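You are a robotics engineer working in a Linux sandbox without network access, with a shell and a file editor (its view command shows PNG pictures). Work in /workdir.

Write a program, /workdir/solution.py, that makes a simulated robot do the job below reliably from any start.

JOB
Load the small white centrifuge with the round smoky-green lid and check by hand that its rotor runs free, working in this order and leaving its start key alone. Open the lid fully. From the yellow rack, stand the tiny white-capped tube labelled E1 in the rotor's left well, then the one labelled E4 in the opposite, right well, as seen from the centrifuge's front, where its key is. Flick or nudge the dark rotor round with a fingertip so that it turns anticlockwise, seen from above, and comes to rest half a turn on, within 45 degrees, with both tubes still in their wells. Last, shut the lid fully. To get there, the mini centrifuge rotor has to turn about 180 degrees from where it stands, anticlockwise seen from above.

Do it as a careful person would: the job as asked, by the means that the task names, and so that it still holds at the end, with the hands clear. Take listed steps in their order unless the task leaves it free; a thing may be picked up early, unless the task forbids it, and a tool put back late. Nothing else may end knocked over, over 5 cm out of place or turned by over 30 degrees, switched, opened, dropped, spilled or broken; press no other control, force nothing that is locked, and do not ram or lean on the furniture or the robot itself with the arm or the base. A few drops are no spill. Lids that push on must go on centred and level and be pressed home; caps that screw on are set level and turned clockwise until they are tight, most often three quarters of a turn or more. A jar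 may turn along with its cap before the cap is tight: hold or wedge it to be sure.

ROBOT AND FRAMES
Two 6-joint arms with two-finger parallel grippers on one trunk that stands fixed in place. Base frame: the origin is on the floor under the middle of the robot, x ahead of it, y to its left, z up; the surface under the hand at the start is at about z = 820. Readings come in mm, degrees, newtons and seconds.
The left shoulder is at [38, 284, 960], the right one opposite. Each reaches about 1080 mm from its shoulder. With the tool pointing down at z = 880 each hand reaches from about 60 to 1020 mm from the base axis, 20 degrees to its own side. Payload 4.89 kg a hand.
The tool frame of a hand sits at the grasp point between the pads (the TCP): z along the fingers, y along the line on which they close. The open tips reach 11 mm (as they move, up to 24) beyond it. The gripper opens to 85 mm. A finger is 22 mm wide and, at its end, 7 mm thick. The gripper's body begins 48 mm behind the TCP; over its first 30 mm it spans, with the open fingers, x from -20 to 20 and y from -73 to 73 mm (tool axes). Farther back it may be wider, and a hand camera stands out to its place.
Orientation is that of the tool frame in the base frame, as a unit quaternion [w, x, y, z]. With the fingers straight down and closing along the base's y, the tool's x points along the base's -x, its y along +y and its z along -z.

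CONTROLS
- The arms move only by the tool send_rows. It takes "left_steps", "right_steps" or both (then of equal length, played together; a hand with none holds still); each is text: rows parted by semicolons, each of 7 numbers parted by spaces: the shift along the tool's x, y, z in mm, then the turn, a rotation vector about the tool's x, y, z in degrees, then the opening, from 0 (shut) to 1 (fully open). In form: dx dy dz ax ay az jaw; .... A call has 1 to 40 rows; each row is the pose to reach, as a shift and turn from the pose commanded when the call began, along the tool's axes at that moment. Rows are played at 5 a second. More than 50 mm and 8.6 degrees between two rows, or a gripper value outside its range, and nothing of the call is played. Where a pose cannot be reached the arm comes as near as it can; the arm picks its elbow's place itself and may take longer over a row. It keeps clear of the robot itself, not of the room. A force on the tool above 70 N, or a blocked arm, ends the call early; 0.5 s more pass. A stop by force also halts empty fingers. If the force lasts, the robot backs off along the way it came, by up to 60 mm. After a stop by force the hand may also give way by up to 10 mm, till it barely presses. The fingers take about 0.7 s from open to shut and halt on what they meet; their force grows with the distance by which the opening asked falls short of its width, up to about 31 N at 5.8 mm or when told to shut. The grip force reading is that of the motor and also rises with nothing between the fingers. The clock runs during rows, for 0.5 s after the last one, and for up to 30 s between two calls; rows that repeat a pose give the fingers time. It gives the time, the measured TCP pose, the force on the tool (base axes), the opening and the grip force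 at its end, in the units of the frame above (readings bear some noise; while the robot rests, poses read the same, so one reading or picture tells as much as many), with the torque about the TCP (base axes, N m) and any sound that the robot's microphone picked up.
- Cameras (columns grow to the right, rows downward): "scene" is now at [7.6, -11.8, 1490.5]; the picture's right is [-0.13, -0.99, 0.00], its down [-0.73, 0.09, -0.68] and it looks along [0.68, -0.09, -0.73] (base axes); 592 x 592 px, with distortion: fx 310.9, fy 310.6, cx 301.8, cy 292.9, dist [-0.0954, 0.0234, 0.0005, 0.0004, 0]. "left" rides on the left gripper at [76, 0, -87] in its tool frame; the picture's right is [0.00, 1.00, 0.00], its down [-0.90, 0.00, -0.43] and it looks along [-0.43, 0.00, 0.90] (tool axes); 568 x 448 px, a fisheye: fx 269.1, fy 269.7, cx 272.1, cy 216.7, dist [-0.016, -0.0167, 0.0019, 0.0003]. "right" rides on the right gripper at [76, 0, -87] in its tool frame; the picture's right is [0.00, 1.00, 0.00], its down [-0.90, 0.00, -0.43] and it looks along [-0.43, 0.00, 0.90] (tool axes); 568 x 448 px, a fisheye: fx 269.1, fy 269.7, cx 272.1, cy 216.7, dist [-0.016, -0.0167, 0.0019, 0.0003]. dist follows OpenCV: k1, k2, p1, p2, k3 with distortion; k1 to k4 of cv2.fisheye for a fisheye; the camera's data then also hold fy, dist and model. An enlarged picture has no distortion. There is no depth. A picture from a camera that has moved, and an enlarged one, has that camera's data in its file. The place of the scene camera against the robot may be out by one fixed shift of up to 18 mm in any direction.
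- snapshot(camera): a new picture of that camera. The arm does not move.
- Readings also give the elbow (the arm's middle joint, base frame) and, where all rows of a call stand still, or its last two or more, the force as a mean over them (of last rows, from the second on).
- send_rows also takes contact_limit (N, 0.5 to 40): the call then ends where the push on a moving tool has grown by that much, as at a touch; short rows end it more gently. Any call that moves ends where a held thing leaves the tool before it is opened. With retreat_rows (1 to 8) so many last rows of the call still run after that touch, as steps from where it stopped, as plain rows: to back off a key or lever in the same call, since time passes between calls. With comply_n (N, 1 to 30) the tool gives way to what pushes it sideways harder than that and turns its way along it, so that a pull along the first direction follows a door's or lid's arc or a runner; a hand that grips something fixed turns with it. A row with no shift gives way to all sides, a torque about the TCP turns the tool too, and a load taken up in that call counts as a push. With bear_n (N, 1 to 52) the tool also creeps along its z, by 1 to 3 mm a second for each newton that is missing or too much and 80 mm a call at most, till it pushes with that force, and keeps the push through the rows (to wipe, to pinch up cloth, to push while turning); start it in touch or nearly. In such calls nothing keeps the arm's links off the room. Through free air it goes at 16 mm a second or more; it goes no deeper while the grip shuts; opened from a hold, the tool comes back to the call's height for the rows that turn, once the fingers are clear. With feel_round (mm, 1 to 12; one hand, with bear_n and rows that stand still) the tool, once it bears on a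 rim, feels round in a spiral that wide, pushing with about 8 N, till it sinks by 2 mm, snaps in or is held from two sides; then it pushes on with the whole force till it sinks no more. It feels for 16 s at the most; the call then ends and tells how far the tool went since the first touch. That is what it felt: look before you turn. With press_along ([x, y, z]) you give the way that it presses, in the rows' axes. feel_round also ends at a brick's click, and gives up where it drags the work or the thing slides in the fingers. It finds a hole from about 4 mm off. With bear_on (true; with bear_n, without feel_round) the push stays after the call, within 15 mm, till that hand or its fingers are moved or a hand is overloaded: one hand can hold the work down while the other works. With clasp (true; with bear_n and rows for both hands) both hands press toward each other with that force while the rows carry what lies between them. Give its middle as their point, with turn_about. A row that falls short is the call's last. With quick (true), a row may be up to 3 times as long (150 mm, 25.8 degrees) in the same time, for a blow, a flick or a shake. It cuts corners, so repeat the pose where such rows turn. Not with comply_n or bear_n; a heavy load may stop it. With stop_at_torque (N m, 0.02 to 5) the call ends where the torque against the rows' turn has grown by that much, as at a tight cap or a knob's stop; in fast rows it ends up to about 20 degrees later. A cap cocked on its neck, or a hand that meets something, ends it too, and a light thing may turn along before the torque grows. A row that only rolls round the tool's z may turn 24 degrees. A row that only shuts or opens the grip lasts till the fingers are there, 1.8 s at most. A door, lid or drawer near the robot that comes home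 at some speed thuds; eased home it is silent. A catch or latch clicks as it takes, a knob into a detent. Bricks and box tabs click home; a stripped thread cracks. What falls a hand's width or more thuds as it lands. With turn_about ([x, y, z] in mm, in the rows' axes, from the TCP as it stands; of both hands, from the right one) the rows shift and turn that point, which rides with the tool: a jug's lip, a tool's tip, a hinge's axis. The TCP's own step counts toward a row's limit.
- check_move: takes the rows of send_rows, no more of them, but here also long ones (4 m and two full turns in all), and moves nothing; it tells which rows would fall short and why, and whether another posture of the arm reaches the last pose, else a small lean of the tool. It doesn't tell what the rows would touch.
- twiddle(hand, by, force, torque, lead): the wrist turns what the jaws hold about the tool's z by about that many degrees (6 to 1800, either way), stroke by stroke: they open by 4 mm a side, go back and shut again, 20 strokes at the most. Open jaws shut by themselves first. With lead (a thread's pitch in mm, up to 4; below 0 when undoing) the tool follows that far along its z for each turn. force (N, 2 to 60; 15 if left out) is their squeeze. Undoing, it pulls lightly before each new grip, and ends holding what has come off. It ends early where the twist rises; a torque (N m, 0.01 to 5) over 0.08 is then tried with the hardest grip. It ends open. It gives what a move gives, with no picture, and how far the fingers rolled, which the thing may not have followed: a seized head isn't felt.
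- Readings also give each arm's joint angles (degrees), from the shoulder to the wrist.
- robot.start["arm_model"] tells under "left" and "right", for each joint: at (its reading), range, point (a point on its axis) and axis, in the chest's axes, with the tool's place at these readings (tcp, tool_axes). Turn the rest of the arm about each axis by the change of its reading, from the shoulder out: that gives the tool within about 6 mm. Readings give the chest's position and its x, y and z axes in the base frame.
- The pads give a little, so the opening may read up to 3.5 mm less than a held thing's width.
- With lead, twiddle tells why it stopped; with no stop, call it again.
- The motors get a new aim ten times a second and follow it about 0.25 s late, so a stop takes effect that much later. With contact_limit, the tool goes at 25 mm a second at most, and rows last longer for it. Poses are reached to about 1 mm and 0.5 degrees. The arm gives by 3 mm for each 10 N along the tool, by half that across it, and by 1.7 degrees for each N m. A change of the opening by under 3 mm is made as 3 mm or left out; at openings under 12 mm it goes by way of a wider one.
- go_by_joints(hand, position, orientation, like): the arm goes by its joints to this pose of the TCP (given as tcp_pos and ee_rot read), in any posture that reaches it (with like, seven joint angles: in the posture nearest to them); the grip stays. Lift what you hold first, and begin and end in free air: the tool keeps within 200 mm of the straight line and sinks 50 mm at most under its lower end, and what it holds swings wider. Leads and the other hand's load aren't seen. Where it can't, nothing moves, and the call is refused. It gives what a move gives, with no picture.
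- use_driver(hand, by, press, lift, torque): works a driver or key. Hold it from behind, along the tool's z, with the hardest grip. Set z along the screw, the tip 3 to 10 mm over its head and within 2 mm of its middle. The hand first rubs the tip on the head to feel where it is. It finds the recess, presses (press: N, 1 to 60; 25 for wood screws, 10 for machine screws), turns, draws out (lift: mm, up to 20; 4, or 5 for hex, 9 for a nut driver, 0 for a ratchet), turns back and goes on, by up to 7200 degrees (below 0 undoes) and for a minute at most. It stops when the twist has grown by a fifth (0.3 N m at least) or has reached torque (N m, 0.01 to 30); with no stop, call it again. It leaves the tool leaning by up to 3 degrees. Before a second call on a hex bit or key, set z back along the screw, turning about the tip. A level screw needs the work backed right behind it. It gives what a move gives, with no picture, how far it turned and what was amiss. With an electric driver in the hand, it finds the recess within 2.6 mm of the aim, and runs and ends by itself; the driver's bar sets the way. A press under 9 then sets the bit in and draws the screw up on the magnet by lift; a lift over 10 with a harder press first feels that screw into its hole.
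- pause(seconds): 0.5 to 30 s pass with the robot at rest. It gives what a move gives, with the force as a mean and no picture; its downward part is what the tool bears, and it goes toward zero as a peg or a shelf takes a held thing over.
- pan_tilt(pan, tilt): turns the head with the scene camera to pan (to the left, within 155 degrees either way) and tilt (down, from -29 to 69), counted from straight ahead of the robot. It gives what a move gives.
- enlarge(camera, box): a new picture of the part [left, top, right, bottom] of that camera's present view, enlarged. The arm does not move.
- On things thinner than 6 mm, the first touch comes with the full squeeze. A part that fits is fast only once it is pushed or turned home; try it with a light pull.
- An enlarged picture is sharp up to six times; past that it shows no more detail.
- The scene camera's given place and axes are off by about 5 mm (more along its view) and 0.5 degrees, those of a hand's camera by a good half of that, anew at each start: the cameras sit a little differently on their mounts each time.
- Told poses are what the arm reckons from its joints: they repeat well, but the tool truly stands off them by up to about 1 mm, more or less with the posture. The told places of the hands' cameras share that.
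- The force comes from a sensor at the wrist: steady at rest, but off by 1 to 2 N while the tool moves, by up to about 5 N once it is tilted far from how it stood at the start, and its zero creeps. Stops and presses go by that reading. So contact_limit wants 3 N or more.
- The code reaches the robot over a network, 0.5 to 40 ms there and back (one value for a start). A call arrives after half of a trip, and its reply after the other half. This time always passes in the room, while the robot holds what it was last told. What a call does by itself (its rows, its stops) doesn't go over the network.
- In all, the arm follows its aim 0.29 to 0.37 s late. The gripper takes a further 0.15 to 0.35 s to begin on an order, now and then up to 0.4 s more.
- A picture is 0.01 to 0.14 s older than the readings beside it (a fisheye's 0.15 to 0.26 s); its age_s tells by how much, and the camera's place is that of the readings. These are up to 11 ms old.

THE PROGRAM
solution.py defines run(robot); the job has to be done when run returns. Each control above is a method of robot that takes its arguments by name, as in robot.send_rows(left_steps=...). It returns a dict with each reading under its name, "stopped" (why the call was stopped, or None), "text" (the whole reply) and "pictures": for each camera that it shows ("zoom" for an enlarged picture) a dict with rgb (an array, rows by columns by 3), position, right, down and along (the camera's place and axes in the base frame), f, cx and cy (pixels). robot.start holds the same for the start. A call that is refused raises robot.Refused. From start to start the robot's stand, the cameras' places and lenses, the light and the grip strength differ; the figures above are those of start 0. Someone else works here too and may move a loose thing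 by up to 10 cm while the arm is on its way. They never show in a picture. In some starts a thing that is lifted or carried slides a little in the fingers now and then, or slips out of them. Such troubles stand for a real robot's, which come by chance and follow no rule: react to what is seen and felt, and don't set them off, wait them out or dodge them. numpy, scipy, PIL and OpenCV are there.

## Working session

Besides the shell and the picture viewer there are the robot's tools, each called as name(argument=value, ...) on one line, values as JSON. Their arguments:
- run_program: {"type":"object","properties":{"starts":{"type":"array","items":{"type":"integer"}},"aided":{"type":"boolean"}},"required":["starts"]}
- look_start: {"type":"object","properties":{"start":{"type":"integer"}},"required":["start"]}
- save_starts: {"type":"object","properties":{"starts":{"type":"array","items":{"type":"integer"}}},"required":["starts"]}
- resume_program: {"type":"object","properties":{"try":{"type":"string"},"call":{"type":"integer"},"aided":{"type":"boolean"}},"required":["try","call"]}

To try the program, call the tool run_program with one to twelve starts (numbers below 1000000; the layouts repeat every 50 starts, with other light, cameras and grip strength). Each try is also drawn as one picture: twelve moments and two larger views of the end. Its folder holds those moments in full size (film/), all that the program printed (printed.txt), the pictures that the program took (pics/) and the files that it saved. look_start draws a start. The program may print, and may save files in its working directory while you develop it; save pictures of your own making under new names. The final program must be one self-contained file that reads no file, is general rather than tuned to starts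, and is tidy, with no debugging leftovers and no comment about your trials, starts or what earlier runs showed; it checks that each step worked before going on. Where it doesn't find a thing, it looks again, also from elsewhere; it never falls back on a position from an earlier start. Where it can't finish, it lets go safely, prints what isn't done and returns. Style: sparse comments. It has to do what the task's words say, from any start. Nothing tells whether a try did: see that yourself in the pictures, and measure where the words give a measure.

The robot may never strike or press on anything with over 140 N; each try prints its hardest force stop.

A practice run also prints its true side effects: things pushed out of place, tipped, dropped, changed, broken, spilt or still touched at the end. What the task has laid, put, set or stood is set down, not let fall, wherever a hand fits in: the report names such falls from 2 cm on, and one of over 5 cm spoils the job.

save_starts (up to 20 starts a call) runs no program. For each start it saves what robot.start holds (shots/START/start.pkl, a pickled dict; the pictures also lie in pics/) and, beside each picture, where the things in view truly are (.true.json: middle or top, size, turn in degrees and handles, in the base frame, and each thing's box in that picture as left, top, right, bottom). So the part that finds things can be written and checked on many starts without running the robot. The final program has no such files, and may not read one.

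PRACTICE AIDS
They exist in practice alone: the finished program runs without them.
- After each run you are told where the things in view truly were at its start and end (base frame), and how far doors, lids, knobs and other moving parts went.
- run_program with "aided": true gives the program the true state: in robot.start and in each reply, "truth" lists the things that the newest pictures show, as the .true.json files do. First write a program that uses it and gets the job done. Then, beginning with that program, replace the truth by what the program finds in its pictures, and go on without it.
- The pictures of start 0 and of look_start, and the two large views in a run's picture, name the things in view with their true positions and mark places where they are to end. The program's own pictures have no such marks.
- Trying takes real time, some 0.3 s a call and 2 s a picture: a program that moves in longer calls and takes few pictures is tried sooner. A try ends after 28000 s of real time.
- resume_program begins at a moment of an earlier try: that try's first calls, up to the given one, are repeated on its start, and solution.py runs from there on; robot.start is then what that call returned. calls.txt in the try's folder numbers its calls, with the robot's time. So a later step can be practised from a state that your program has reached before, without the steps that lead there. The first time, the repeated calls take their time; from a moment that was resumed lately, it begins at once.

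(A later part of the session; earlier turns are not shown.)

View /workdir/m.png

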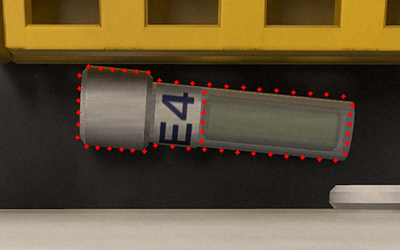

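```bash
cd /workdir && wc -l dev/main.py dev/main_v2.py && cat dev/main.py | sed -n 1,420p
```

```text
  693 dev/main.py
  674 dev/main_v2.py
 1367 total
"""Loads the mini centrifuge with tubes E1 and E4, nudges its rotor half a turn and shuts the lid.

The left hand does the work; the right one holds the light machine down while the lid's catch is pulled open.
Lengths are in mm and angles in degrees. A thing's pose is (x, y, z, yaw) of its middle on the bench; the
machine's x runs from its front to its hinge.
"""
import cv2
import numpy as np
from scipy.ndimage import map_coordinates
from scipy.spatial.transform import Rotation

X, Y, Z = np.eye(3)
BENCH = 820.0
HINGE = np.array([78.0, 0.0, 112.0])
LID_RADIUS = 71.4
LEDGE = np.array([-85.0, -36.0, 45.0])
HANDLE_BAR = np.array([-41.0, 0.0, 140.0])
TUBE_FOOT = 4.0
CAP_IN_RACK = 53.7
CAP_IN_WELL = 101.7
FINGERTIP = 24.0
CARRY = BENCH + 192
PARK = {'left': (430.0, 330.0, 1200.0), 'right': (430.0, -330.0, 1200.0)}


class Trouble(Exception):
    pass


def turn(axis, degrees):
    return Rotation.from_rotvec(np.multiply.outer(np.radians(degrees), axis)).as_matrix()


def pointing(heading=0.0, lean=0.0):
    """Tool axes with the fingers down, then leaning forward toward the heading."""
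    return turn(Z, heading) @ turn(Y, -lean) @ np.diag([-1.0, 1.0, -1.0])


def placed(poses):
    """Gives the map from a thing's own points to the base frame, for one pose or many."""
    poses = np.asarray(poses, float)
    spin = np.swapaxes(turn(Z, poses[..., 3]), -1, -2)
    origin = poses[:, None, :3] if poses.ndim > 1 else poses[:3]
    return lambda points: points @ spin + origin


def on_lid(machine, angle, points):
    return placed(machine)((points - HINGE) @ np.swapaxes(turn(Y, angle), -1, -2) + HINGE)


def apart(a, b):
    return np.linalg.norm(np.subtract(a[:2], b[:2]))


def spread(half, step):
    return np.arange(-half, half + step / 2, step)


def grid(centre, *offsets):
    return np.add(centre, np.stack(np.meshgrid(*offsets, indexing='ij'), -1).reshape(-1, len(offsets)))


# Seeing: known outlines are laid over a picture and shifted until they lie on its edges.

def project(camera, points):
    axes = np.array([camera['right'], camera['down'], camera['along']])
    x, y, z = np.moveaxis((points - camera['position']) @ axes.T, -1, 0)
    if camera.get('model') == 'fisheye':
        r = np.hypot(x, y) + 1e-9
        angle = np.arctan2(r, z)
        gain = angle * np.polyval([*camera['dist'][3::-1], 1], angle ** 2) / r
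    else:
        gain = 1 / np.maximum(z, 1)
        if camera.get('model'):
            gain = gain * np.polyval([*camera['dist'][1::-1], 1], (x * x + y * y) * gain ** 2)
    return camera['f'] * gain * x + camera['cx'], camera.get('fy', camera['f']) * gain * y + camera['cy']


class View:
    def __init__(self, picture, offset=0.0):
        self.origin = np.array(picture['position']) + offset
        self.camera = dict(picture, position=self.origin)
        rgb = cv2.GaussianBlur(picture['rgb'].astype(np.float32), (0, 0), 1.0)
        r, g, b = np.moveaxis(np.log(rgb + 8), -1, 0)
        lit = g >= np.median(g)
        red, blue = (c - g - np.median((c - g)[lit]) for c in (r, b))
        self.layers = {'light': g, 'white': b,
                       'teal': np.maximum(-red - 1.5 * np.abs(blue), 0),
                       'yellow': np.maximum(-blue - 2 * np.abs(red - 0.15), 0)}

    def sample(self, layer, points):
        u, v = project(self.camera, points)
        return map_coordinates(self.layers[layer], [v, u], order=1, cval=np.nan)

    def score(self, outline, place, gap):
        """How well (-1 to 1) the outline's inner side stands out from its outer side, a gap away from it."""
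        votes = []
        for points, normals, layer, contrast in outline:
            inner, outer = (self.sample(layer, place(points + side * gap * normals)) for side in (-1, 1))
            votes.append(np.nan_to_num(np.tanh((inner - outer) / contrast)))
        return np.concatenate(votes, -1).mean(-1)

    def best(self, outline, poses, gap, placing=placed):
        parts = np.array_split(poses, len(poses) // 2000 + 1)
        scores = np.concatenate([self.score(outline, placing(part), gap) for part in parts])
        return poses[scores.argmax()], scores.max()

    def refine(self, outline, pose, gaps, rates, placing=placed):
        moves = grid(0, *[[0, -rate, rate] if rate else [0] for rate in rates])
        for gap in gaps:
            for step in (gap / 2, gap / 5):
                for _ in range(12):
                    before = pose
                    pose, score = self.best(outline, pose + step * moves, gap, placing)
                    if np.array_equal(pose, before):
                        break
        return pose, score


class Stereo(View):
    def __init__(self, views):
        self.views = views

    def score(self, *args):
        return np.mean([view.score(*args) for view in self.views], 0)


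def circle(centre, radius, count, layer, contrast, middle=0.0, half=180.0):
    normals = turn(Z, middle + half * np.linspace(-1, 1, 2 * count + 1)[1::2]) @ X
    return np.add(centre, radius * normals), normals, layer, contrast


def lines(ends, count, layer, contrast):
    """Straight edges, each with its inner side on the left."""
    points = np.concatenate([np.linspace(a, b, count) for a, b in ends])
    normals = np.repeat([np.cross(np.subtract(b, a), Z) for a, b in ends], count, 0)
    return points, normals / np.linalg.norm(normals, axis=1)[:, None], layer, contrast


def box(centre, half_x, half_y, count, layer, contrast):
    corners = np.add(centre, np.array([[1, -1, 0], [1, 1, 0], [-1, 1, 0], [-1, -1, 0]]) * [half_x, half_y, 0])
    sides = zip(corners, np.roll(corners, -1, 0))
    return lines([(0.9 * a + 0.1 * b, 0.1 * a + 0.9 * b) for a, b in sides], count, layer, contrast)


LID = [circle([0, 0, 113.5], LID_RADIUS, 72, 'teal', 0.1)]
BODY = [lines([([-100, 65, 38], [-100, -65, 38])], 36, 'light', 0.6),
        lines([([-90, -75, 38], [-30, -75, 38]), ([-30, 75, 38], [-90, 75, 38])], 12, 'light', 0.6),
        box([77.5, 0, 114], 3, 22, 4, 'light', 0.6)]
WELLS = turn(Z, [90, 270, 0, 180]) @ X * 34 + 74 * Z  # left, right, back, front
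HUB = [circle([0, 0, 81.5], 8, 28, 'light', 0.8)]
HOLES = grid(0, [-10.25, 10.25], [-30.75, -10.25, 10.25, 30.75], [22])
RACK_RIM = [box([0, 0, 20], 21, 45, 14, 'yellow', 0.6)]
RACK = [box(hole, 6.25, 6.25, 4, 'light', -0.4) for hole in HOLES]
CAP = [circle([0, 0, 0], 6.5, 48, 'white', 0.5)]
LYING = [lines([([-5, -6.5, 0], [6, -6.5, 0]), ([6, 6.5, 0], [-5, 6.5, 0]), ([-6.6, 5, 0], [-6.6, -5, 0]),
                ([16.5, -4, 0], [16.5, 4, 0]), ([43.8, -4, 0], [43.8, 4, 0])], 6, 'white', 0.5),
         lines([([8, -5.3, 0], [42, -5.3, 0]), ([42, 5.3, 0], [8, 5.3, 0])], 12, 'white', 0.4)]
LETTER = [[(50, 5), (7, 5), (7, 55), (50, 55)], [(7, 29), (47, 29)]]
LABELS = {'E1': LETTER + [[(68, 15), (88, 5), (88, 55)], [(67, 55), (105, 55)]],
          'E4': LETTER + [[(96, 55), (96, 5), (92, 5), (64, 43), (109, 43)]]}


def fit_machine(view, near):
    pose, _ = view.best(LID, grid(near, spread(80, 4), spread(80, 4), [0], [0]), 5)
    pose, _ = view.best(BODY, grid([*pose[:2], BENCH, 0], [0], [0], [0], spread(180, 2)), 5)
    return view.refine(LID + BODY, pose, (5, 2.5, 1.2), (1, 1, 1.5, 0.7))


def fit_rotor(view, near, filled=0, radius=12):
    outline = HUB + [circle(well, 6, 28, 'light', -0.5) for well in WELLS[filled:]]
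    swing = spread(90 if filled == 2 else 45, 3)
    pose, _ = view.best(outline, grid(near, spread(radius, 2), spread(radius, 2), [0], swing), 1.5)
    return view.refine(outline, pose, (1.5, 0.8, 0.4), (1, 1, 0 if filled else 3, 1.7))


def fit_rack(view, near):
    pose, _ = view.best(RACK_RIM, grid([*near[:2], BENCH, 0], spread(60, 4), spread(60, 4), [0], spread(90, 7.5)), 5)
    pose, _ = view.best(RACK, grid(pose, spread(8, 2), spread(8, 2), [0], spread(6, 3)), 2.5)
    return view.refine(RACK, pose, (2, 1, 0.5), (1, 1, 0, 1.5))


def fit_cap(view, near):
    pose, _ = view.best(CAP, grid([*near, 0], spread(5, 1), spread(5, 1), [0], [0]), 1.2)
    pose, score = view.refine(CAP, pose, (1.0, 0.5), (1, 1, 0, 0))
    return pose[:3], score


def fit_lying(view, near, radius):
    """Finds a tube lying on the bench, the rack or the ledge: the middle of its cap, and the way to its foot."""
    spots = grid([*near[:2], BENCH + 6.3, 0], spread(radius, 2.5), spread(radius, 2.5), [0, 22, 45], [0])
    spots = spots[view.score(CAP, placed(spots), 3).argsort()[-600:]]
    pose, _ = view.best(LYING, np.concatenate([spots + [0, 0, 0, yaw] for yaw in range(0, 360, 6)]), 2.2)
    return view.refine(LYING, pose, (2, 1.2, 0.7), (1, 1, 2, 2))


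def bearing(view, point):
    return np.degrees(np.arctan2(*(view.origin - point)[1::-1]))


def fit_foot(view, near):
    """Finds the lower rim of the held tube, taking it to be as high as near."""
    rim = [circle([0, 0, 0], 5.2, 40, 'light', 0.3, bearing(view, near), 85)]
    pose, _ = view.best(rim, grid([*near, 0], spread(12, 0.4), spread(2, 0.4), [0], [0]), 0.6)
    pose, score = view.refine(rim, pose, (0.4,), (1, 1, 0, 0))
    return pose[:3], score


def fit_lid(view, machine):
    def hinged(angles):
        return lambda points: on_lid(machine, angles[:, 0], points)
    angle, _ = view.best(LID, grid(50, spread(54, 2)), 5, hinged)
    angle, score = view.refine(LID, angle, (3, 1.5), (0.5,), hinged)
    return angle[0], score


def read_label(view, cap):
    """Unrolls the label under a cap; gives the text that it shows, or None."""
    toward = bearing(view, cap)
    sheet = cap + turn(Z, toward + spread(85, 1)) @ X * 5.3 + np.arange(-10, -25, -0.1)[:, None, None] * Z
    strips = [np.nan_to_num(np.exp(view.sample('light', sheet + aside * turn(Z, toward) @ Y))).astype(np.float32)
              for aside in spread(2.4, 0.4)]
    likeness = []
    for text, strokes in LABELS.items():
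        pattern = np.ones((76, 120), np.float32)
        cv2.polylines(pattern, [np.int32(np.add(stroke, (4, 8))) for stroke in strokes], False, 0, 10)
        pattern = cv2.GaussianBlur(pattern, (0, 0), 2.5)
        likeness.append((max(cv2.matchTemplate(s, pattern, cv2.TM_CCOEFF_NORMED).max() for s in strips), text))
    (other, _), (top, text) = sorted(likeness)[-2:]
    return text if top > 0.72 and top > other + 0.1 else None


def bench_points(step):
    return grid([680, 0, BENCH], spread(330, step), spread(540, step), [0])


def yellow_spots(view):
    """Middles of the yellow things on the bench that are about as large as the rack."""
    points = bench_points(3) + 15 * Z
    mask = np.nan_to_num(view.sample('yellow', points)).reshape(len(spread(330, 3)), -1) > 0.4
    mask = cv2.morphologyEx(mask.astype(np.uint8), cv2.MORPH_CLOSE, np.ones((7, 7), np.uint8))
    count, parts = cv2.connectedComponents(mask)
    spots = [points[parts.ravel() == k] for k in range(1, count)]
    return [spot.mean(0) for spot in spots if 1500 < 9 * len(spot) < 12000]


class Arm:
    def __init__(self, robot, hand):
        self.robot, self.hand = robot, hand
        self.note(robot.start)
        self.aim_pos, self.aim_rot = self.pos, self.rot
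        self.jaw = min(1.0, self.opening / 85)
        self.lens = robot.start['pictures'][hand]
        self.mount = {key: self.rot.T @ self.lens[key] for key in ('right', 'down', 'along')}
        self.eye = self.rot.T @ (self.lens['position'] - self.pos)
        self.eye_error = np.zeros(3)

    def note(self, reply):
        w, x, y, z = reply[self.hand + '_ee_rot']
        self.rot = Rotation.from_quat([x, y, z, w]).as_matrix()
        self.pos = np.array(reply[self.hand + '_tcp_pos'], float)
        self.force = np.array(reply[self.hand + '_ft_force'], float)
        self.opening = reply[self.hand + '_opening']
        self.clicked = 'click' in reply['text']

    def play(self, poses, loaded=False, **limits):
        """Plays poses (position, axes) as rows; tells whether the last was reached. A loaded hand may lag."""
        rows = []
        for pos, rot in poses:
            shift = self.aim_rot.T @ (pos - self.aim_pos)
            twist = Rotation.from_matrix(self.aim_rot.T @ rot).as_rotvec(degrees=True)
            rows.append(' '.join('%.3f' % value for value in (*shift, *twist, self.jaw)))
        reply = self.robot.send_rows(**{self.hand + '_steps': '; '.join(rows)}, **limits)
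        self.note(reply)
        pos, rot = poses[-1]
        miss = Rotation.from_matrix(rot.T @ self.rot).as_rotvec()
        reached = not reply['stopped'] and (loaded or np.linalg.norm(self.pos - pos) < 4 and np.linalg.norm(miss) < 0.03)
        # Rows count from the commanded pose, which is not told: keep its estimate close to the readings.
        trust = 1.0 if not reached else 0.0 if loaded else 0.5
        self.aim_pos = pos + trust * (self.pos - pos)
        self.aim_rot = rot @ Rotation.from_rotvec(trust * miss).as_matrix()
        return reached

    def reach(self, pos, rot=None, jaw=None, step=30.0, hold=1, **limits):
        start, base = self.aim_pos, self.aim_rot
        twist = Rotation.from_matrix(base.T @ (base if rot is None else rot)).as_rotvec()
        count = int(np.ceil(max(1, np.linalg.norm(pos - start) / step, np.degrees(np.linalg.norm(twist)) / 7)))
        poses = [(start + k * (pos - start), base @ Rotation.from_rotvec(k * twist).as_matrix())
                 for k in np.minimum(np.arange(1, count + hold + 1) / count, 1)]
        self.jaw = self.jaw if jaw is None else jaw
        return all(self.play(poses[k:k + 40], **limits) for k in range(0, len(poses), 40))

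    def go(self, pos, rot=None, **options):
        if not self.reach(pos, rot, **options):
            raise Trouble('the %s hand did not get to %s' % (self.hand, np.round(pos).tolist()))

    def grip(self, jaw):
        self.reach(self.aim_pos, jaw=jaw, hold=4, loaded=True)

    def look(self, point=None, radius=0.0):
        """A picture from the hand; with a point, enlarged to show that radius around it."""
        if point is None:
            picture = self.robot.snapshot(camera=self.hand)['pictures'][self.hand]
        else:
            camera = dict(self.lens, position=self.pos + self.rot @ (self.eye + self.eye_error))
            camera.update({key: self.rot @ axis for key, axis in self.mount.items()})
            size = np.array(self.lens['rgb'].shape[1::-1])
            half = min(camera['f'] * np.arctan(radius / np.linalg.norm(point - camera['position'])), 0.45 * size[1])
            centre = np.clip(project(camera, point), half, size - half - 1)
            frame = [int(edge) for edge in (*(centre - half), *(centre + half))]
            picture = self.robot.enlarge(camera=self.hand, box=frame)['pictures']['zoom']
        return View(picture, self.rot @ self.eye_error)

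    def park(self):
        self.go(np.array(PARK[self.hand]), pointing())


class Job:
    def __init__(self, robot):
        self.robot = robot
        self.hand, self.helper = Arm(robot, 'left'), Arm(robot, 'right')
        self.machine = self.rotor = self.rack = self.start_yaw = self.picked_at = None
        self.filled = 0

    def at(self, *point):
        return placed(self.machine)(np.array(point, float))

    def facing(self, heading=0.0, lean=0.0):
        return pointing(self.machine[3] + heading, lean)

    def scene_views(self):
        for pan, tilt in ((0, 42), (25, 45), (-25, 45), (0, 58)):
            self.robot.pan_tilt(pan=pan, tilt=tilt)
            yield View(self.robot.snapshot(camera='scene')['pictures']['scene'])

    def survey(self, fit, near, stand, height, radius):
        """Views a thing with the wrist turned three ways, which also shows how the camera is off its mount."""
        poses, rots = [], []
        for heading in (60, -60, 0):
            self.hand.go(stand, pointing(heading), jaw=1)
            pose, score = fit(self.hand.look(near[:3] + height * Z, radius), near)
            if score < 0.5:
                return None
            poses.append(pose)
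            rots.append(self.hand.rot)
        poses = np.array(poses)
        system = np.vstack([np.c_[np.eye(2), -rot[:2, :2]] for rot in rots])
        found = np.linalg.lstsq(system, poses[:, :2].ravel(), rcond=None)[0]
        if np.abs(system @ found - poses[:, :2].ravel()).max() > 1.5:
            return None
        self.hand.eye_error += [*found[2:], poses[:, 2].mean() - BENCH]
        return np.array([*found[:2], BENCH, np.median(poses[:, 3])])

    def find_machine(self):
        self.hand.park()
        self.helper.park()
        for view in self.scene_views():
            points = bench_points(6)
            near, score = view.best(LID, np.c_[points, np.zeros(len(points))], 9)
            if score > 0.35:
                self.machine = self.survey(fit_machine, near, near[:3] + [-30, 0, 212], 87, 130)
                if self.machine is not None:
                    return
                self.hand.park()
        raise Trouble('the centrifuge is not to be seen')

    def machine_stayed(self):
        pose, score = fit_machine(self.hand.look(self.at(-10, 0, 87), 130), self.machine)
        return score > 0.45 and apart(pose, self.machine) < 3 and abs(pose[3] - self.machine[3]) < 3

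    def lid_angle(self):
        for stand, heading in ((None, 0), ((-130, 30, 265), -10), ((-150, 90, 250), -30)):
            if stand:
                self.hand.go(self.at(*stand), self.facing(heading, 40))
            angle, score = fit_lid(self.hand.look(), self.machine)
            if score > 0.24:
                return angle
        raise Trouble('the lid is not to be seen')

    def hold_down(self, depth):
        """Presses the right fingertips on the ledge before the bowl."""
        rot = self.facing(68, 50)
        spot = self.at(*LEDGE) - FINGERTIP * rot[:, 2] + 8 * Z
        self.helper.go(spot + [-60, -90, 130], pointing(30, 20), jaw=0)
        if not (self.machine_stayed() and self.helper.reach(spot + [0, -5, 22], rot, contact_limit=5)):
            return False
        if not self.machine_stayed():
            return False
        self.helper.reach(spot - 8 * Z, rot, step=3, contact_limit=4)
        if abs(self.helper.pos[2] - spot[2]) > 5:
            return False
        return self.helper.reach(self.helper.aim_pos - depth * Z, step=2, hold=2, loaded=True)

    def handle(self, angle):
        """One finger lies under the handle's bar and the other on it."""
        rot = self.facing(0, 58 - angle) @ turn(Z, 90)
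        return on_lid(self.machine, angle, HANDLE_BAR) - 12 * rot[:, 2], rot

    def unlatch(self):
        """Pulls the lid out of its catch and raises it until a finger fits under it."""
        hand = self.hand
        pos, rot = self.handle(0)
        hand.go(pos - 55 * rot[:, 2], rot, jaw=0.2)
        if hand.reach(pos, rot, step=5, contact_limit=4):
            rest = hand.force
            hand.grip(0)
            if 4 < hand.opening < 12:
                pulled = hand.play([self.handle(a) for a in np.linspace(1, 15, 20)], True, contact_limit=40)
                if pulled and np.linalg.norm(hand.force - rest) < 11:
                    hand.play([self.handle(a) for a in np.linspace(18, 40, 8)], True)
                elif hand.opening > 4:
                    hand.reach(pos, rot, step=2, loaded=True)
            hand.grip(0.2)
        hand.reach(hand.aim_pos - 38 * hand.rot[:, 2], step=10)

    def under_lid(self, angle, back=0.0):
        rot = self.facing(0, 75)
        tip = on_lid(self.machine, angle, HINGE - 135 * X) - (3 + back) * turn(Z, self.machine[3]) @ X
        return tip - FINGERTIP * rot[:, 2], rot
```

```bash
cd /workdir && sed -n 420,1100p dev/main.py
```

```text
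    def lift_helper(self):
        self.helper.reach(self.helper.aim_pos + [0, -8, 40])
        self.helper.go(self.helper.aim_pos + [-60, -90, 100], pointing(30, 20))
        self.helper.park()

    def open_lid(self):
        for depth in (12, 16, 16, 16):
            self.find_machine()
            held = self.hold_down(depth)
            if held:
                self.unlatch()
            self.lift_helper()
            if held:
                self.hand.go(self.at(-100, 0, 262), self.facing(0, 30))
                self.hand.go(*self.under_lid(26, 45), jaw=0)
                angle = self.lid_angle()
                if angle > 20:
                    break
                self.hand.go(self.at(-130, 0, 262), self.facing(0, 30))
        else:
            raise Trouble('the lid does not come out of its catch')
        for _ in range(3):
            start = min(angle - 14, 84)
            self.hand.go(*self.under_lid(start, 45))
            self.hand.play([self.under_lid(start, back) for back in (30, 15)]
                           + [self.under_lid(a) for a in np.arange(start, 95, 3)])
            self.hand.play([self.under_lid(a) for a in np.arange(95, 106, 0.6)], contact_limit=3)
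            self.hand.go(*self.under_lid(100, 70))
            angle = self.lid_angle()
            if angle > 97:
                return
        raise Trouble('the lid does not stay fully open')

    def see_rotor(self, expected_turn=0.0):
        """Updates the rotor's pose; if it is not where it was, searches more widely from higher up."""
        for stand, radius in ((None, 12), ((-25, 0, 200), 30), ((-70, 0, 240), 110)):
            if stand:
                self.hand.go(self.at(*stand), pointing())
            view = self.hand.look(self.at(0, 0, 80), 56 + radius)
            pose, score = fit_rotor(view, self.rotor + [0, 0, 0, expected_turn], self.filled, radius)
            if score > 0.52:
                self.rotor = np.array([*pose[:2], BENCH, pose[3]])
                self.machine[:2] = pose[:2]
                return view
        raise Trouble('the rotor is not to be seen')

    def find_rotor(self):
        self.rotor = self.machine.copy()
        for shift in (0, -15, 10):
            self.hand.go(self.at(-40, 0, 210), pointing(), jaw=1)
            self.see_rotor()
            pose = self.survey(fit_rotor, self.rotor, self.at(shift, 0, 165), 70, 65)
            if pose is not None:
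                self.rotor, self.machine[:2], self.start_yaw = pose, pose[:2], pose[3]
                return
        raise Trouble('the wells are not to be made out')

    def tubes_stand(self, expected_turn=0.0):
        for shift in (0, -20):
            self.hand.go(self.at(shift, 0, 170), pointing(), jaw=1)
            view = self.see_rotor(0 if shift else expected_turn)
            caps = placed(self.rotor)(WELLS[:self.filled] * [1, 1, 0] + CAP_IN_WELL * Z)
            if all(fit_cap(view, cap)[1] > 0.45 for cap in caps):
                return True
        return False

    def rack_places(self):
        if self.rack is not None:
            yield self.rack
        self.hand.go(np.array([*self.hand.aim_pos[:2], CARRY]), pointing())
        self.hand.park()
        for view in self.scene_views():
            yield from sorted(yellow_spots(view), key=lambda spot: apart(spot, self.machine))[:2]
            self.hand.park()

    def find_tube(self, label):
        """Gives the top of the cap of the tube with this label."""
        for near in self.rack_places():
            middle = np.array([*near[:2], BENCH])
            if not self.hand.reach(middle + (CARRY - BENCH) * Z, pointing(), jaw=1):
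                continue
            self.hand.go(middle + 150 * Z, pointing())
            view = self.hand.look(middle + 30 * Z, 95)
            rack, score = fit_rack(view, near)
            if score < 0.55:
                continue
            self.rack = rack
            holes = placed(rack)(HOLES * [1, 1, 0] + CAP_IN_RACK * Z)
            caps = [cap for cap, score in (fit_cap(view, hole) for hole in holes) if score > 0.55]
            for heading in rack[3] + np.array([0, 30, -30]) if caps else ():
                self.hand.go(rack[:3] + turn(Z, heading) @ [-50, 0, 104], pointing(heading, 25))
                view = self.hand.look(rack[:3] + 30 * Z, 58)
                for cap in caps:
                    if read_label(view, cap) == label:
                        return cap
            self.hand.go(middle + (CARRY - BENCH) * Z, pointing())
        raise Trouble('tube %s is not to be found in the yellow rack' % label)

    def pick(self, label):
        """Takes the tube by its cap; gives how far its foot lies beyond the TCP."""
        for _ in range(4):
            cap = self.find_tube(label)
            rot = pointing(self.rack[3])
            self.hand.go(cap + 42 * Z, rot, jaw=0.4)
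            cap, score = fit_cap(self.hand.look(cap - 12 * Z, 30), cap)
            if score < 0.55:
                continue
            self.hand.go(cap + 32 * Z, rot)
            if self.hand.reach(cap + 5 * Z, rot, step=5, contact_limit=4):
                self.hand.grip(0)
                self.picked_at = self.hand.pos, rot
                length = self.hand.pos[2] - BENCH - TUBE_FOOT
                if self.holding() and self.hand.reach(cap + 32 * Z, rot, step=6):
                    if self.hand.reach(np.array([*cap[:2], CARRY]), rot, step=20) and self.holding():
                        return length
            self.hand.grip(0.4)
            self.hand.go(np.array([*cap[:2], CARRY]), rot)
        raise Trouble('tube %s could not be picked up' % label)

    def holding(self):
        return self.hand.jaw == 0 and 8 < self.hand.opening < 16

    def insert(self, length):
        """Lowers the held tube into the next well; a touch on the rim shows how far it really sticks out."""
        hand, rot = self.hand, pointing()
        for offset in [(0, 0)] * 4 + [(0.8, 0), (-0.8, 0), (0, 0.8), (0, -0.8), (1.6, 0), (-1.6, 0)]:
            well = placed(self.rotor)(WELLS[self.filled])
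            if apart(hand.pos, well) <= 12 or hand.reach(np.array([*well[:2], CARRY]), rot, step=20):
                hand.reach(well + (length + 27) * Z, rot, step=5, contact_limit=3)
            if not self.holding():
                break
            view = self.see_rotor()
            well = placed(self.rotor)(WELLS[self.filled])
            if apart(hand.pos, well) > 12:
                continue
            foot, score = fit_foot(view, hand.pos + length * hand.rot[:, 2])
            held = hand.rot.T @ (foot - hand.pos) if score > 0.5 else length * Z
            entry = well + (*offset, 0) - rot @ held
            if hand.reach(entry + 4 * Z, rot, step=4, contact_limit=3):
                hand.reach(entry - 25 * Z, rot, step=1.5, contact_limit=3)
            depth = entry[2] - hand.pos[2]
            if depth > 12:
                break
            length -= depth
            hand.reach(hand.aim_pos + 8 * Z)
        else:
            raise Trouble('the tube does not go into its well')
        hand.grip(0.27)
        hand.go(np.array([*hand.aim_pos[:2], max(hand.aim_pos[2], BENCH + 150)]), step=15)

    def load(self, label):
        if self.rotor is None:
            self.find_rotor()
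        for _ in range(3):
            self.insert(self.pick(label))
            self.filled += 1
            if self.tubes_stand():
                return
            self.filled -= 1
        raise Trouble('tube %s does not stand in its well' % label)

    def behind_sleeve(self, direction, height):
        tip = self.rotor[:3] + turn(Z, direction) @ X * 31 + height * Z
        return tip + FINGERTIP * Z, pointing(direction - 180)

    def spin(self):
        """Nudges an empty sleeve along, a quarter turn at a time; it runs 28 degrees ahead of the fingertip."""
        for _ in range(5):
            left = self.start_yaw + 180 - self.rotor[3]
            if left < 12:
                break
            first = (self.rotor[3] - 75) % 180 + 75
            last = min(first + left, first + 95, 275)
            self.hand.go(*self.behind_sleeve(first - 36, 145), jaw=0)
            self.hand.go(*self.behind_sleeve(first - 36, 112))
            if self.hand.reach(*self.behind_sleeve(first - 36, 70), step=4, contact_limit=3):
                self.hand.play([self.behind_sleeve(a, 70) for a in np.linspace(first - 36, last - 29, 26)[1:]])
                self.hand.reach(*self.behind_sleeve(last - 34, 70))
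                expected = last - first
            else:
                expected = 0
            self.hand.go(np.array([*self.hand.aim_pos[:2], BENCH + 170]))
            if not self.tubes_stand(expected):
                raise Trouble('a tube has left its well')
        if abs(self.start_yaw + 180 - self.rotor[3]) > 35:
            raise Trouble('the rotor has turned by %.0f degrees' % (self.rotor[3] - self.start_yaw))

    def hook(self, angle, back=0.0):
        """The shut fingers lie slantwise behind the left edge of the lid."""
        outward = turn(Z, -75) @ -X
        upright = turn(Z, self.machine[3]) @ turn(Y, 100)
        along, across = upright @ (Z - outward) / 2 ** 0.5, -upright @ (Z + outward) / 2 ** 0.5
        edge = on_lid(self.machine, angle, np.array([-4, 0, 115]) + LID_RADIUS * outward)
        return edge - 16 * across - (8 + back) * along, np.c_[across, np.cross(along, across), along]

    def over_lid(self, angle):
        """The lower edge of the shut fingertips lies on the lid, before its handle."""
        rot = self.facing(0, 48 - 0.4 * angle)
        return on_lid(self.machine, angle, np.array([-64, 0, 116])) - rot @ [11, 0, FINGERTIP], rot

    def shut_lid(self):
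        hand = self.hand
        hand.go(self.at(-30, 60, 220), pointing(), jaw=0)
        hand.go(*self.hook(100, 70))
        angle = 100
        for _ in range(3):
            start = min(angle + 6, 100)
            hand.go(*self.hook(start, 70))
            if hand.reach(*self.hook(start), step=5, contact_limit=4):
                hand.play([self.hook(a) for a in np.linspace(start, 45, 20)[1:]], contact_limit=8)
            hand.go(hand.aim_pos - 70 * hand.rot[:, 2])
            angle = self.lid_angle()
            if angle < 52:
                break
        else:
            raise Trouble('the lid does not come forward')
        hand.go(self.at(-110, 70, 280), self.facing(-20, 40))
        for _ in range(3):
            pos, rot = self.over_lid(angle + 12)
            hand.go(pos - 30 * rot[:, 2], rot)
            hand.play([(pos, rot)] + [self.over_lid(a) for a in np.arange(angle + 9, 7, -2.5)], contact_limit=8)
            rest, clicked = hand.force, False
            for a in np.arange(6, -7, -0.8):
                hand.reach(*self.over_lid(a), hold=0, step=5, loaded=True)
                clicked |= hand.clicked
                if clicked and a < 0 or np.linalg.norm(hand.force - rest) > 42:
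                    break
            pos, rot = self.over_lid(0)
            hand.reach(pos, rot, step=3, loaded=True)
            hand.go(pos - 25 * rot[:, 2], rot, step=8)
            hand.go(self.at(-75, 0, 205), self.facing(0, 30))
            angle = self.lid_angle()
            if angle < (4 if clicked else 1):
                return
        raise Trouble('the lid does not click shut')

    def put_back(self):
        hand, (pos, rot) = self.hand, self.picked_at
        for spot in (hand.aim_pos, pos):
            hand.reach(np.array([*spot[:2], CARRY]))
        for offset in grid(0, [0, -1.5, 1.5, -3, 3], [0, -1.5, 1.5], [0]):
            hand.reach(pos + offset + 40 * Z, rot)
            hand.reach(pos + offset - 2 * Z, rot, step=3, contact_limit=3)
            if hand.pos[2] < pos[2] + 10:
                break
        hand.grip(0.4)

    def clear(self):
        if self.picked_at and self.holding():
            self.put_back()
        elif self.hand.jaw == 0 and self.hand.opening > 4:
            self.hand.grip(0.2)
        for arm in (self.hand, self.helper):
            if apart(arm.pos, PARK[arm.hand]) > 10:
                arm.reach(arm.aim_pos - 60 * arm.rot[:, 2])
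                arm.reach(np.array(PARK[arm.hand]), pointing())


def run(robot):
    job = Job(robot)
    steps = [('open the lid', job.open_lid),
             ('stand E1 in the left well', lambda: job.load('E1')),
             ('stand E4 in the right well', lambda: job.load('E4')),
             ('turn the rotor half a turn', job.spin),
             ('shut the lid', job.shut_lid)]
    try:
        while steps:
            steps[0][1]()
            steps.pop(0)
        print('Done: both tubes are loaded, the rotor ran free for half a turn and the lid is shut.')
    except (Trouble, robot.Refused) as trouble:
        print('Stopped because %s. Not done: %s.' % (trouble, '; '.join(name for name, _ in steps)))
    job.clear()
```

```bash
cd /workdir && ls dev runs | head -150 && cat dev/dbg.py dev/x35.py dev/x2.py dev/tly.py dev/summ.py
```

```text
dev:
clr.py
clr2.py
dbg.py
e1.py
e2.py
e3.py
e4.py
e5.py
e6.py
e7.py
e8.py
geo.py
lib.py
main.py
main_v1.py
main_v2.py
mont.py
summ.py
t1.py
t2.py
t3.py
t4.py
t5.py
t6.py
thandle.py
tlabel.py
tlabel2.py
tly.py
trot.py
vis.py
x1.py
x2.py
x35.py

runs:
002_start1
004_start0
005_start0
006_start0
007_start0
008_start0
009_start0
010_start0
011_start1
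011_start2
012_start1
012_start2
012_start3
013_start2
014_start2
015_start4
015_start5
015_start6
015_start7
015_start8
015_start9
016_start10
016_start11
016_start12
016_start13
016_start14
016_start15
016_start16
016_start17
016_start18
016_start19
016_start20
016_start21
017_start18
018_start18
018_start22
018_start23
018_start25
018_start26
018_start27
019_start28
019_start29
019_start30
019_start31
019_start32
019_start33
019_start34
019_start35
019_start36
019_start37
019_start38
019_start39
020_start35


# ---- development wrapper
import pickle, traceback
np.set_printoptions(precision=2, suppress=True, linewidth=220)
_log = open('log.txt', 'w')
def log(*a): print(*a, file=_log, flush=True)
TRUE = {}
class Proxy:
    def __init__(s, robot): s.r, s.start, s.Refused, s.n, s.last = robot, robot.start, robot.Refused, 0, robot.start
    def __getattr__(s, name):
        def call(**kw):
            r = getattr(s.r, name)(**kw); s.n += 1
            if 'left_tcp_pos' in r: s.last = r
            if r.get('pictures'):
                pic = list(r['pictures'].values())[0]
                pickle.dump(dict(pic=pic, p=JOB.hand.pos, R=JOB.hand.rot, off=JOB.hand.eye_error.copy(), machine=None if JOB.machine is None else JOB.machine.copy(), rotor=JOB.rotor, filled=JOB.filled, truth=r.get('truth'), where=where()), open('p%03d.pkl' % s.n, 'wb'))
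                t = r.get('truth') or []
                T = {x['name'].replace('mini centrifuge ', ''): x for x in t}
                log('#%d PIC' % s.n, where(), {k: (T[k]['centre'][:2], T[k].get('now', T[k].get('yaw'))) for k in ('lid', 'mini centrifuge', 'rotor', 'micro tube rack') if k in T}, [(x['centre'], x['tilt']) for x in t if x['name'] == 'micro tube'])
            return r
        return call
def where(): return '>'.join(f.name for f in traceback.extract_stack() if f.name in Job.__dict__ and f.name != '__init__')
_play = Arm.play
def play(s, poses, loaded=False, **kw):
    ok = _play(s, poses, loaded, **kw); r = s.robot.last
    extra = [l for l in r['text'].split('\n') if not l.startswith(('left', 'right', 'chest', 'head', 'time', 'stopped'))]
    log('#%d' % s.robot.n, s.hand[0], where().split('>')[-1], len(poses), 'to', np.round(poses[-1][0], 1), 'err', np.round(s.pos - poses[-1][0], 1), 'f', s.force, 'o', s.opening, 't', r['time_s'], '' if ok else 'SHORT', (r['stopped'] or '')[:110], *extra)
    return ok
Arm.play = play
def spy(name):
    f = globals()[name]
    def g(*a, **k):
        out = f(*a, **k); log('   ', name, *(out if isinstance(out, tuple) else [out])); return out
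    globals()[name] = g
for _n in 'fit_machine fit_rotor fit_rack fit_cap fit_foot fit_lid read_label yellow_spots'.split(): spy(_n)
_survey = Job.survey
def survey(s, *a):
    out = _survey(s, *a); log('    SURVEY', out, s.hand.eye_error); return out
Job.survey = survey
_init = Job.__init__
def init(s, robot):
    global JOB
    JOB = s; _init(s, robot)
Job.__init__ = init
_run = run
def run(robot): _run(Proxy(robot))

def resumed(robot):
    pics = {h: robot.snapshot(camera=h)['pictures'][h] for h in ('left', 'right')}
    robot.start['pictures'] = pics
    job = Job(Proxy(robot))
    job.rotor = np.array([715.53, -50.14, 820, 0.03]); job.machine = job.rotor.copy(); job.start_yaw = 0.0
    job.rack = np.array([569.53, -40.14, 820, 0]); job.filled = 1
    job.hand.eye_error = EYE
    return job
EYE = np.array([-2.1127689555818785, 0.04608437698077203, 1.8949999999999818])
def run(robot):
    job = resumed(robot); h = job.hand
    for stand, r in (((-36, 45, 215), 170), ((-36, -45, 215), 170), ((-30, 0, 150), 45), ((-110, 0, 215), 220)):
        h.go(job.at(*stand), pointing(), jaw=1); h.look(job.at(-115 if r < 200 else -260, 0, 6), r)
import sys,glob,pickle,numpy as np,time,cv2
sys.path.insert(0,'dev')
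from main import *
np.set_printoptions(precision=1,suppress=True)
V=[]
for f in sorted(glob.glob('runs/020_start35/p*.pkl')):
    d=pickle.load(open(f,'rb')); V.append(View(d['pic'],d['R']@d['off']))
t=time.time(); print(fit_lying(Stereo(V[:2]),[600,-50],170),time.time()-t)
print(fit_lying(Stereo([V[0],V[3]]),[600,-50],170))
p,s=fit_lying(Stereo(V[1:3]),[600,-60],10);print(p,s)
print('neg',fit_lying(Stereo(V[:2]),[600,100],100),fit_lying(Stereo(V[:2]),[600,-200],100),fit_lying(Stereo(V[:2]),[700,-50],70))
d=pickle.load(open(sorted(glob.glob('runs/020_start35/p*.pkl'))[2],'rb'));im=d['pic']['rgb'][:,:,::-1].copy()
for o in LYING:
    for u,v in zip(*project(V[2].camera,placed(p)(o[0]))): cv2.circle(im,(int(u),int(v)),2,(0,0,255),-1)
cv2.imwrite('m.png',im[200:450,100:500])
import sys,re,os,numpy as np
for d in sys.argv[1:]:
    L=open(d+'/log.txt').read().split('\n');out=[]
    sc={}
    for l in L:
        m=re.match(r'\s+(fit_\w+) (.*) (\S+)$',l)
        if m: sc.setdefault(m[1],[]).append(float(m[3]))
    caps=np.array(sc.get('fit_cap',[0,1]));
    lid=[re.match(r'\s+fit_lid (\S+)',l)[1][:5] for l in L if 'fit_lid' in l]
    ins=[re.search(r'err \[(.*?)\]',l)[1].split()[2] for l in L if ' insert ' in l and 'SHORT' in l]
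    odd=[l[:170] for l in L if ('SHORT' in l and not re.search(r' (insert|hold_down 1\d|open_lid 19) ',l)) or ('heard' in l and 'shut_lid' not in l) or 'thud' in l]
    big=[]
    for l in L:
        m=re.match(r'#(\d+) (\w) (\w+) .* f \[(.*?)\]',l)
        if m:
            f=np.array(m[4].split(),float)
            if np.linalg.norm(f)>5.5 and m[3] not in('hold_down','shut_lid'): big.append('#%s %s %s'%(m[1],m[3],f))
    sh=[np.array(re.search(r' f \[(.*?)\]',l)[1].split(),float)[2] for l in L if ' shut_lid ' in l and ' f [' in l]
    racks=[m[1] for l in L for m in [re.search(r"'micro tube rack': (\(.*?\))",l)] if m]
    mach=[m[1] for l in L for m in [re.search(r"'mini centrifuge': (\(.*?\))",l)] if m]
    uniq=lambda a:[x for k,x in enumerate(a) if k==0 or a[k-1]!=x]
    print(os.path.basename(d),open(d+'/printed.txt').read().strip()[:70][:4 if 'Done' in open(d+'/printed.txt').read()[:5] else 200],{k[4:]:round(min(v),2) for k,v in sc.items() if k!='fit_cap'},'cap %.2f/%.2f'%(caps[caps<.5].max(initial=0),caps[caps>=.5].min(initial=1)),'lid',lid,'ins',ins,'shut',(float(max(sh)),float(min(sh))) if sh else '', 'labels',[l.split()[-1] for l in L if 'read_label' in l])
    if len(uniq(racks))>1 or len(uniq(mach))>1: print('    moves',uniq(racks)[1:],uniq(mach))
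    for o in odd+big: print('    ',o)
```

```bash
cd /workdir && cp dev/main_v2.py solution.py && cat start0/pics/000_scene.json | head -30; ls start0/pics; cat runs/019_start35/printed.txt; sed -n 75,100p runs/019_start35/calls.txt | cut -c1-200
```

```text
{"position": [7.6, -11.8, 1490.5], "right": [-0.1254, -0.9921, 0.0], "down": [-0.7252, 0.0917, -0.6824], "along": [0.677, -0.0856, -0.731], "f": 310.9, "cx": 301.8, "cy": 292.9, "fy": 310.6, "dist": [-0.0954, 0.0234, 0.0005, 0.0004, 0], "model": "radial", "age_s": 0.031}000_left.json
000_left.png
000_right.json
000_right.png
000_scene.json
000_scene.png
Stopped because tube E4 is not to be found in the yellow rack. Not done: stand E4 in the right well; turn the rotor half a turn; shut the lid.
75 139.4 s send_rows
76 141.5 s send_rows
77 143.8 s send_rows
78 145.6 s send_rows
79 147.7 s send_rows
80 149.1 s send_rows
81 151.4 s send_rows
82 152.4 s send_rows
83 153.9 s send_rows
84 153.9 s enlarge
85 155.1 s send_rows
86 155.1 s enlarge
87 157.1 s send_rows
88 158.3 s send_rows
89 158.3 s enlarge
90 159.8 s send_rows
91 160.8 s send_rows
92 164.7 s send_rows
93 165.7 s pan_tilt
94 165.7 s snapshot
95 169.6 s send_rows
96 170.8 s send_rows
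97 170.9 s enlarge
98 172.3 s send_rows
99 174.6 s send_rows
100 179.9 s send_rows
```

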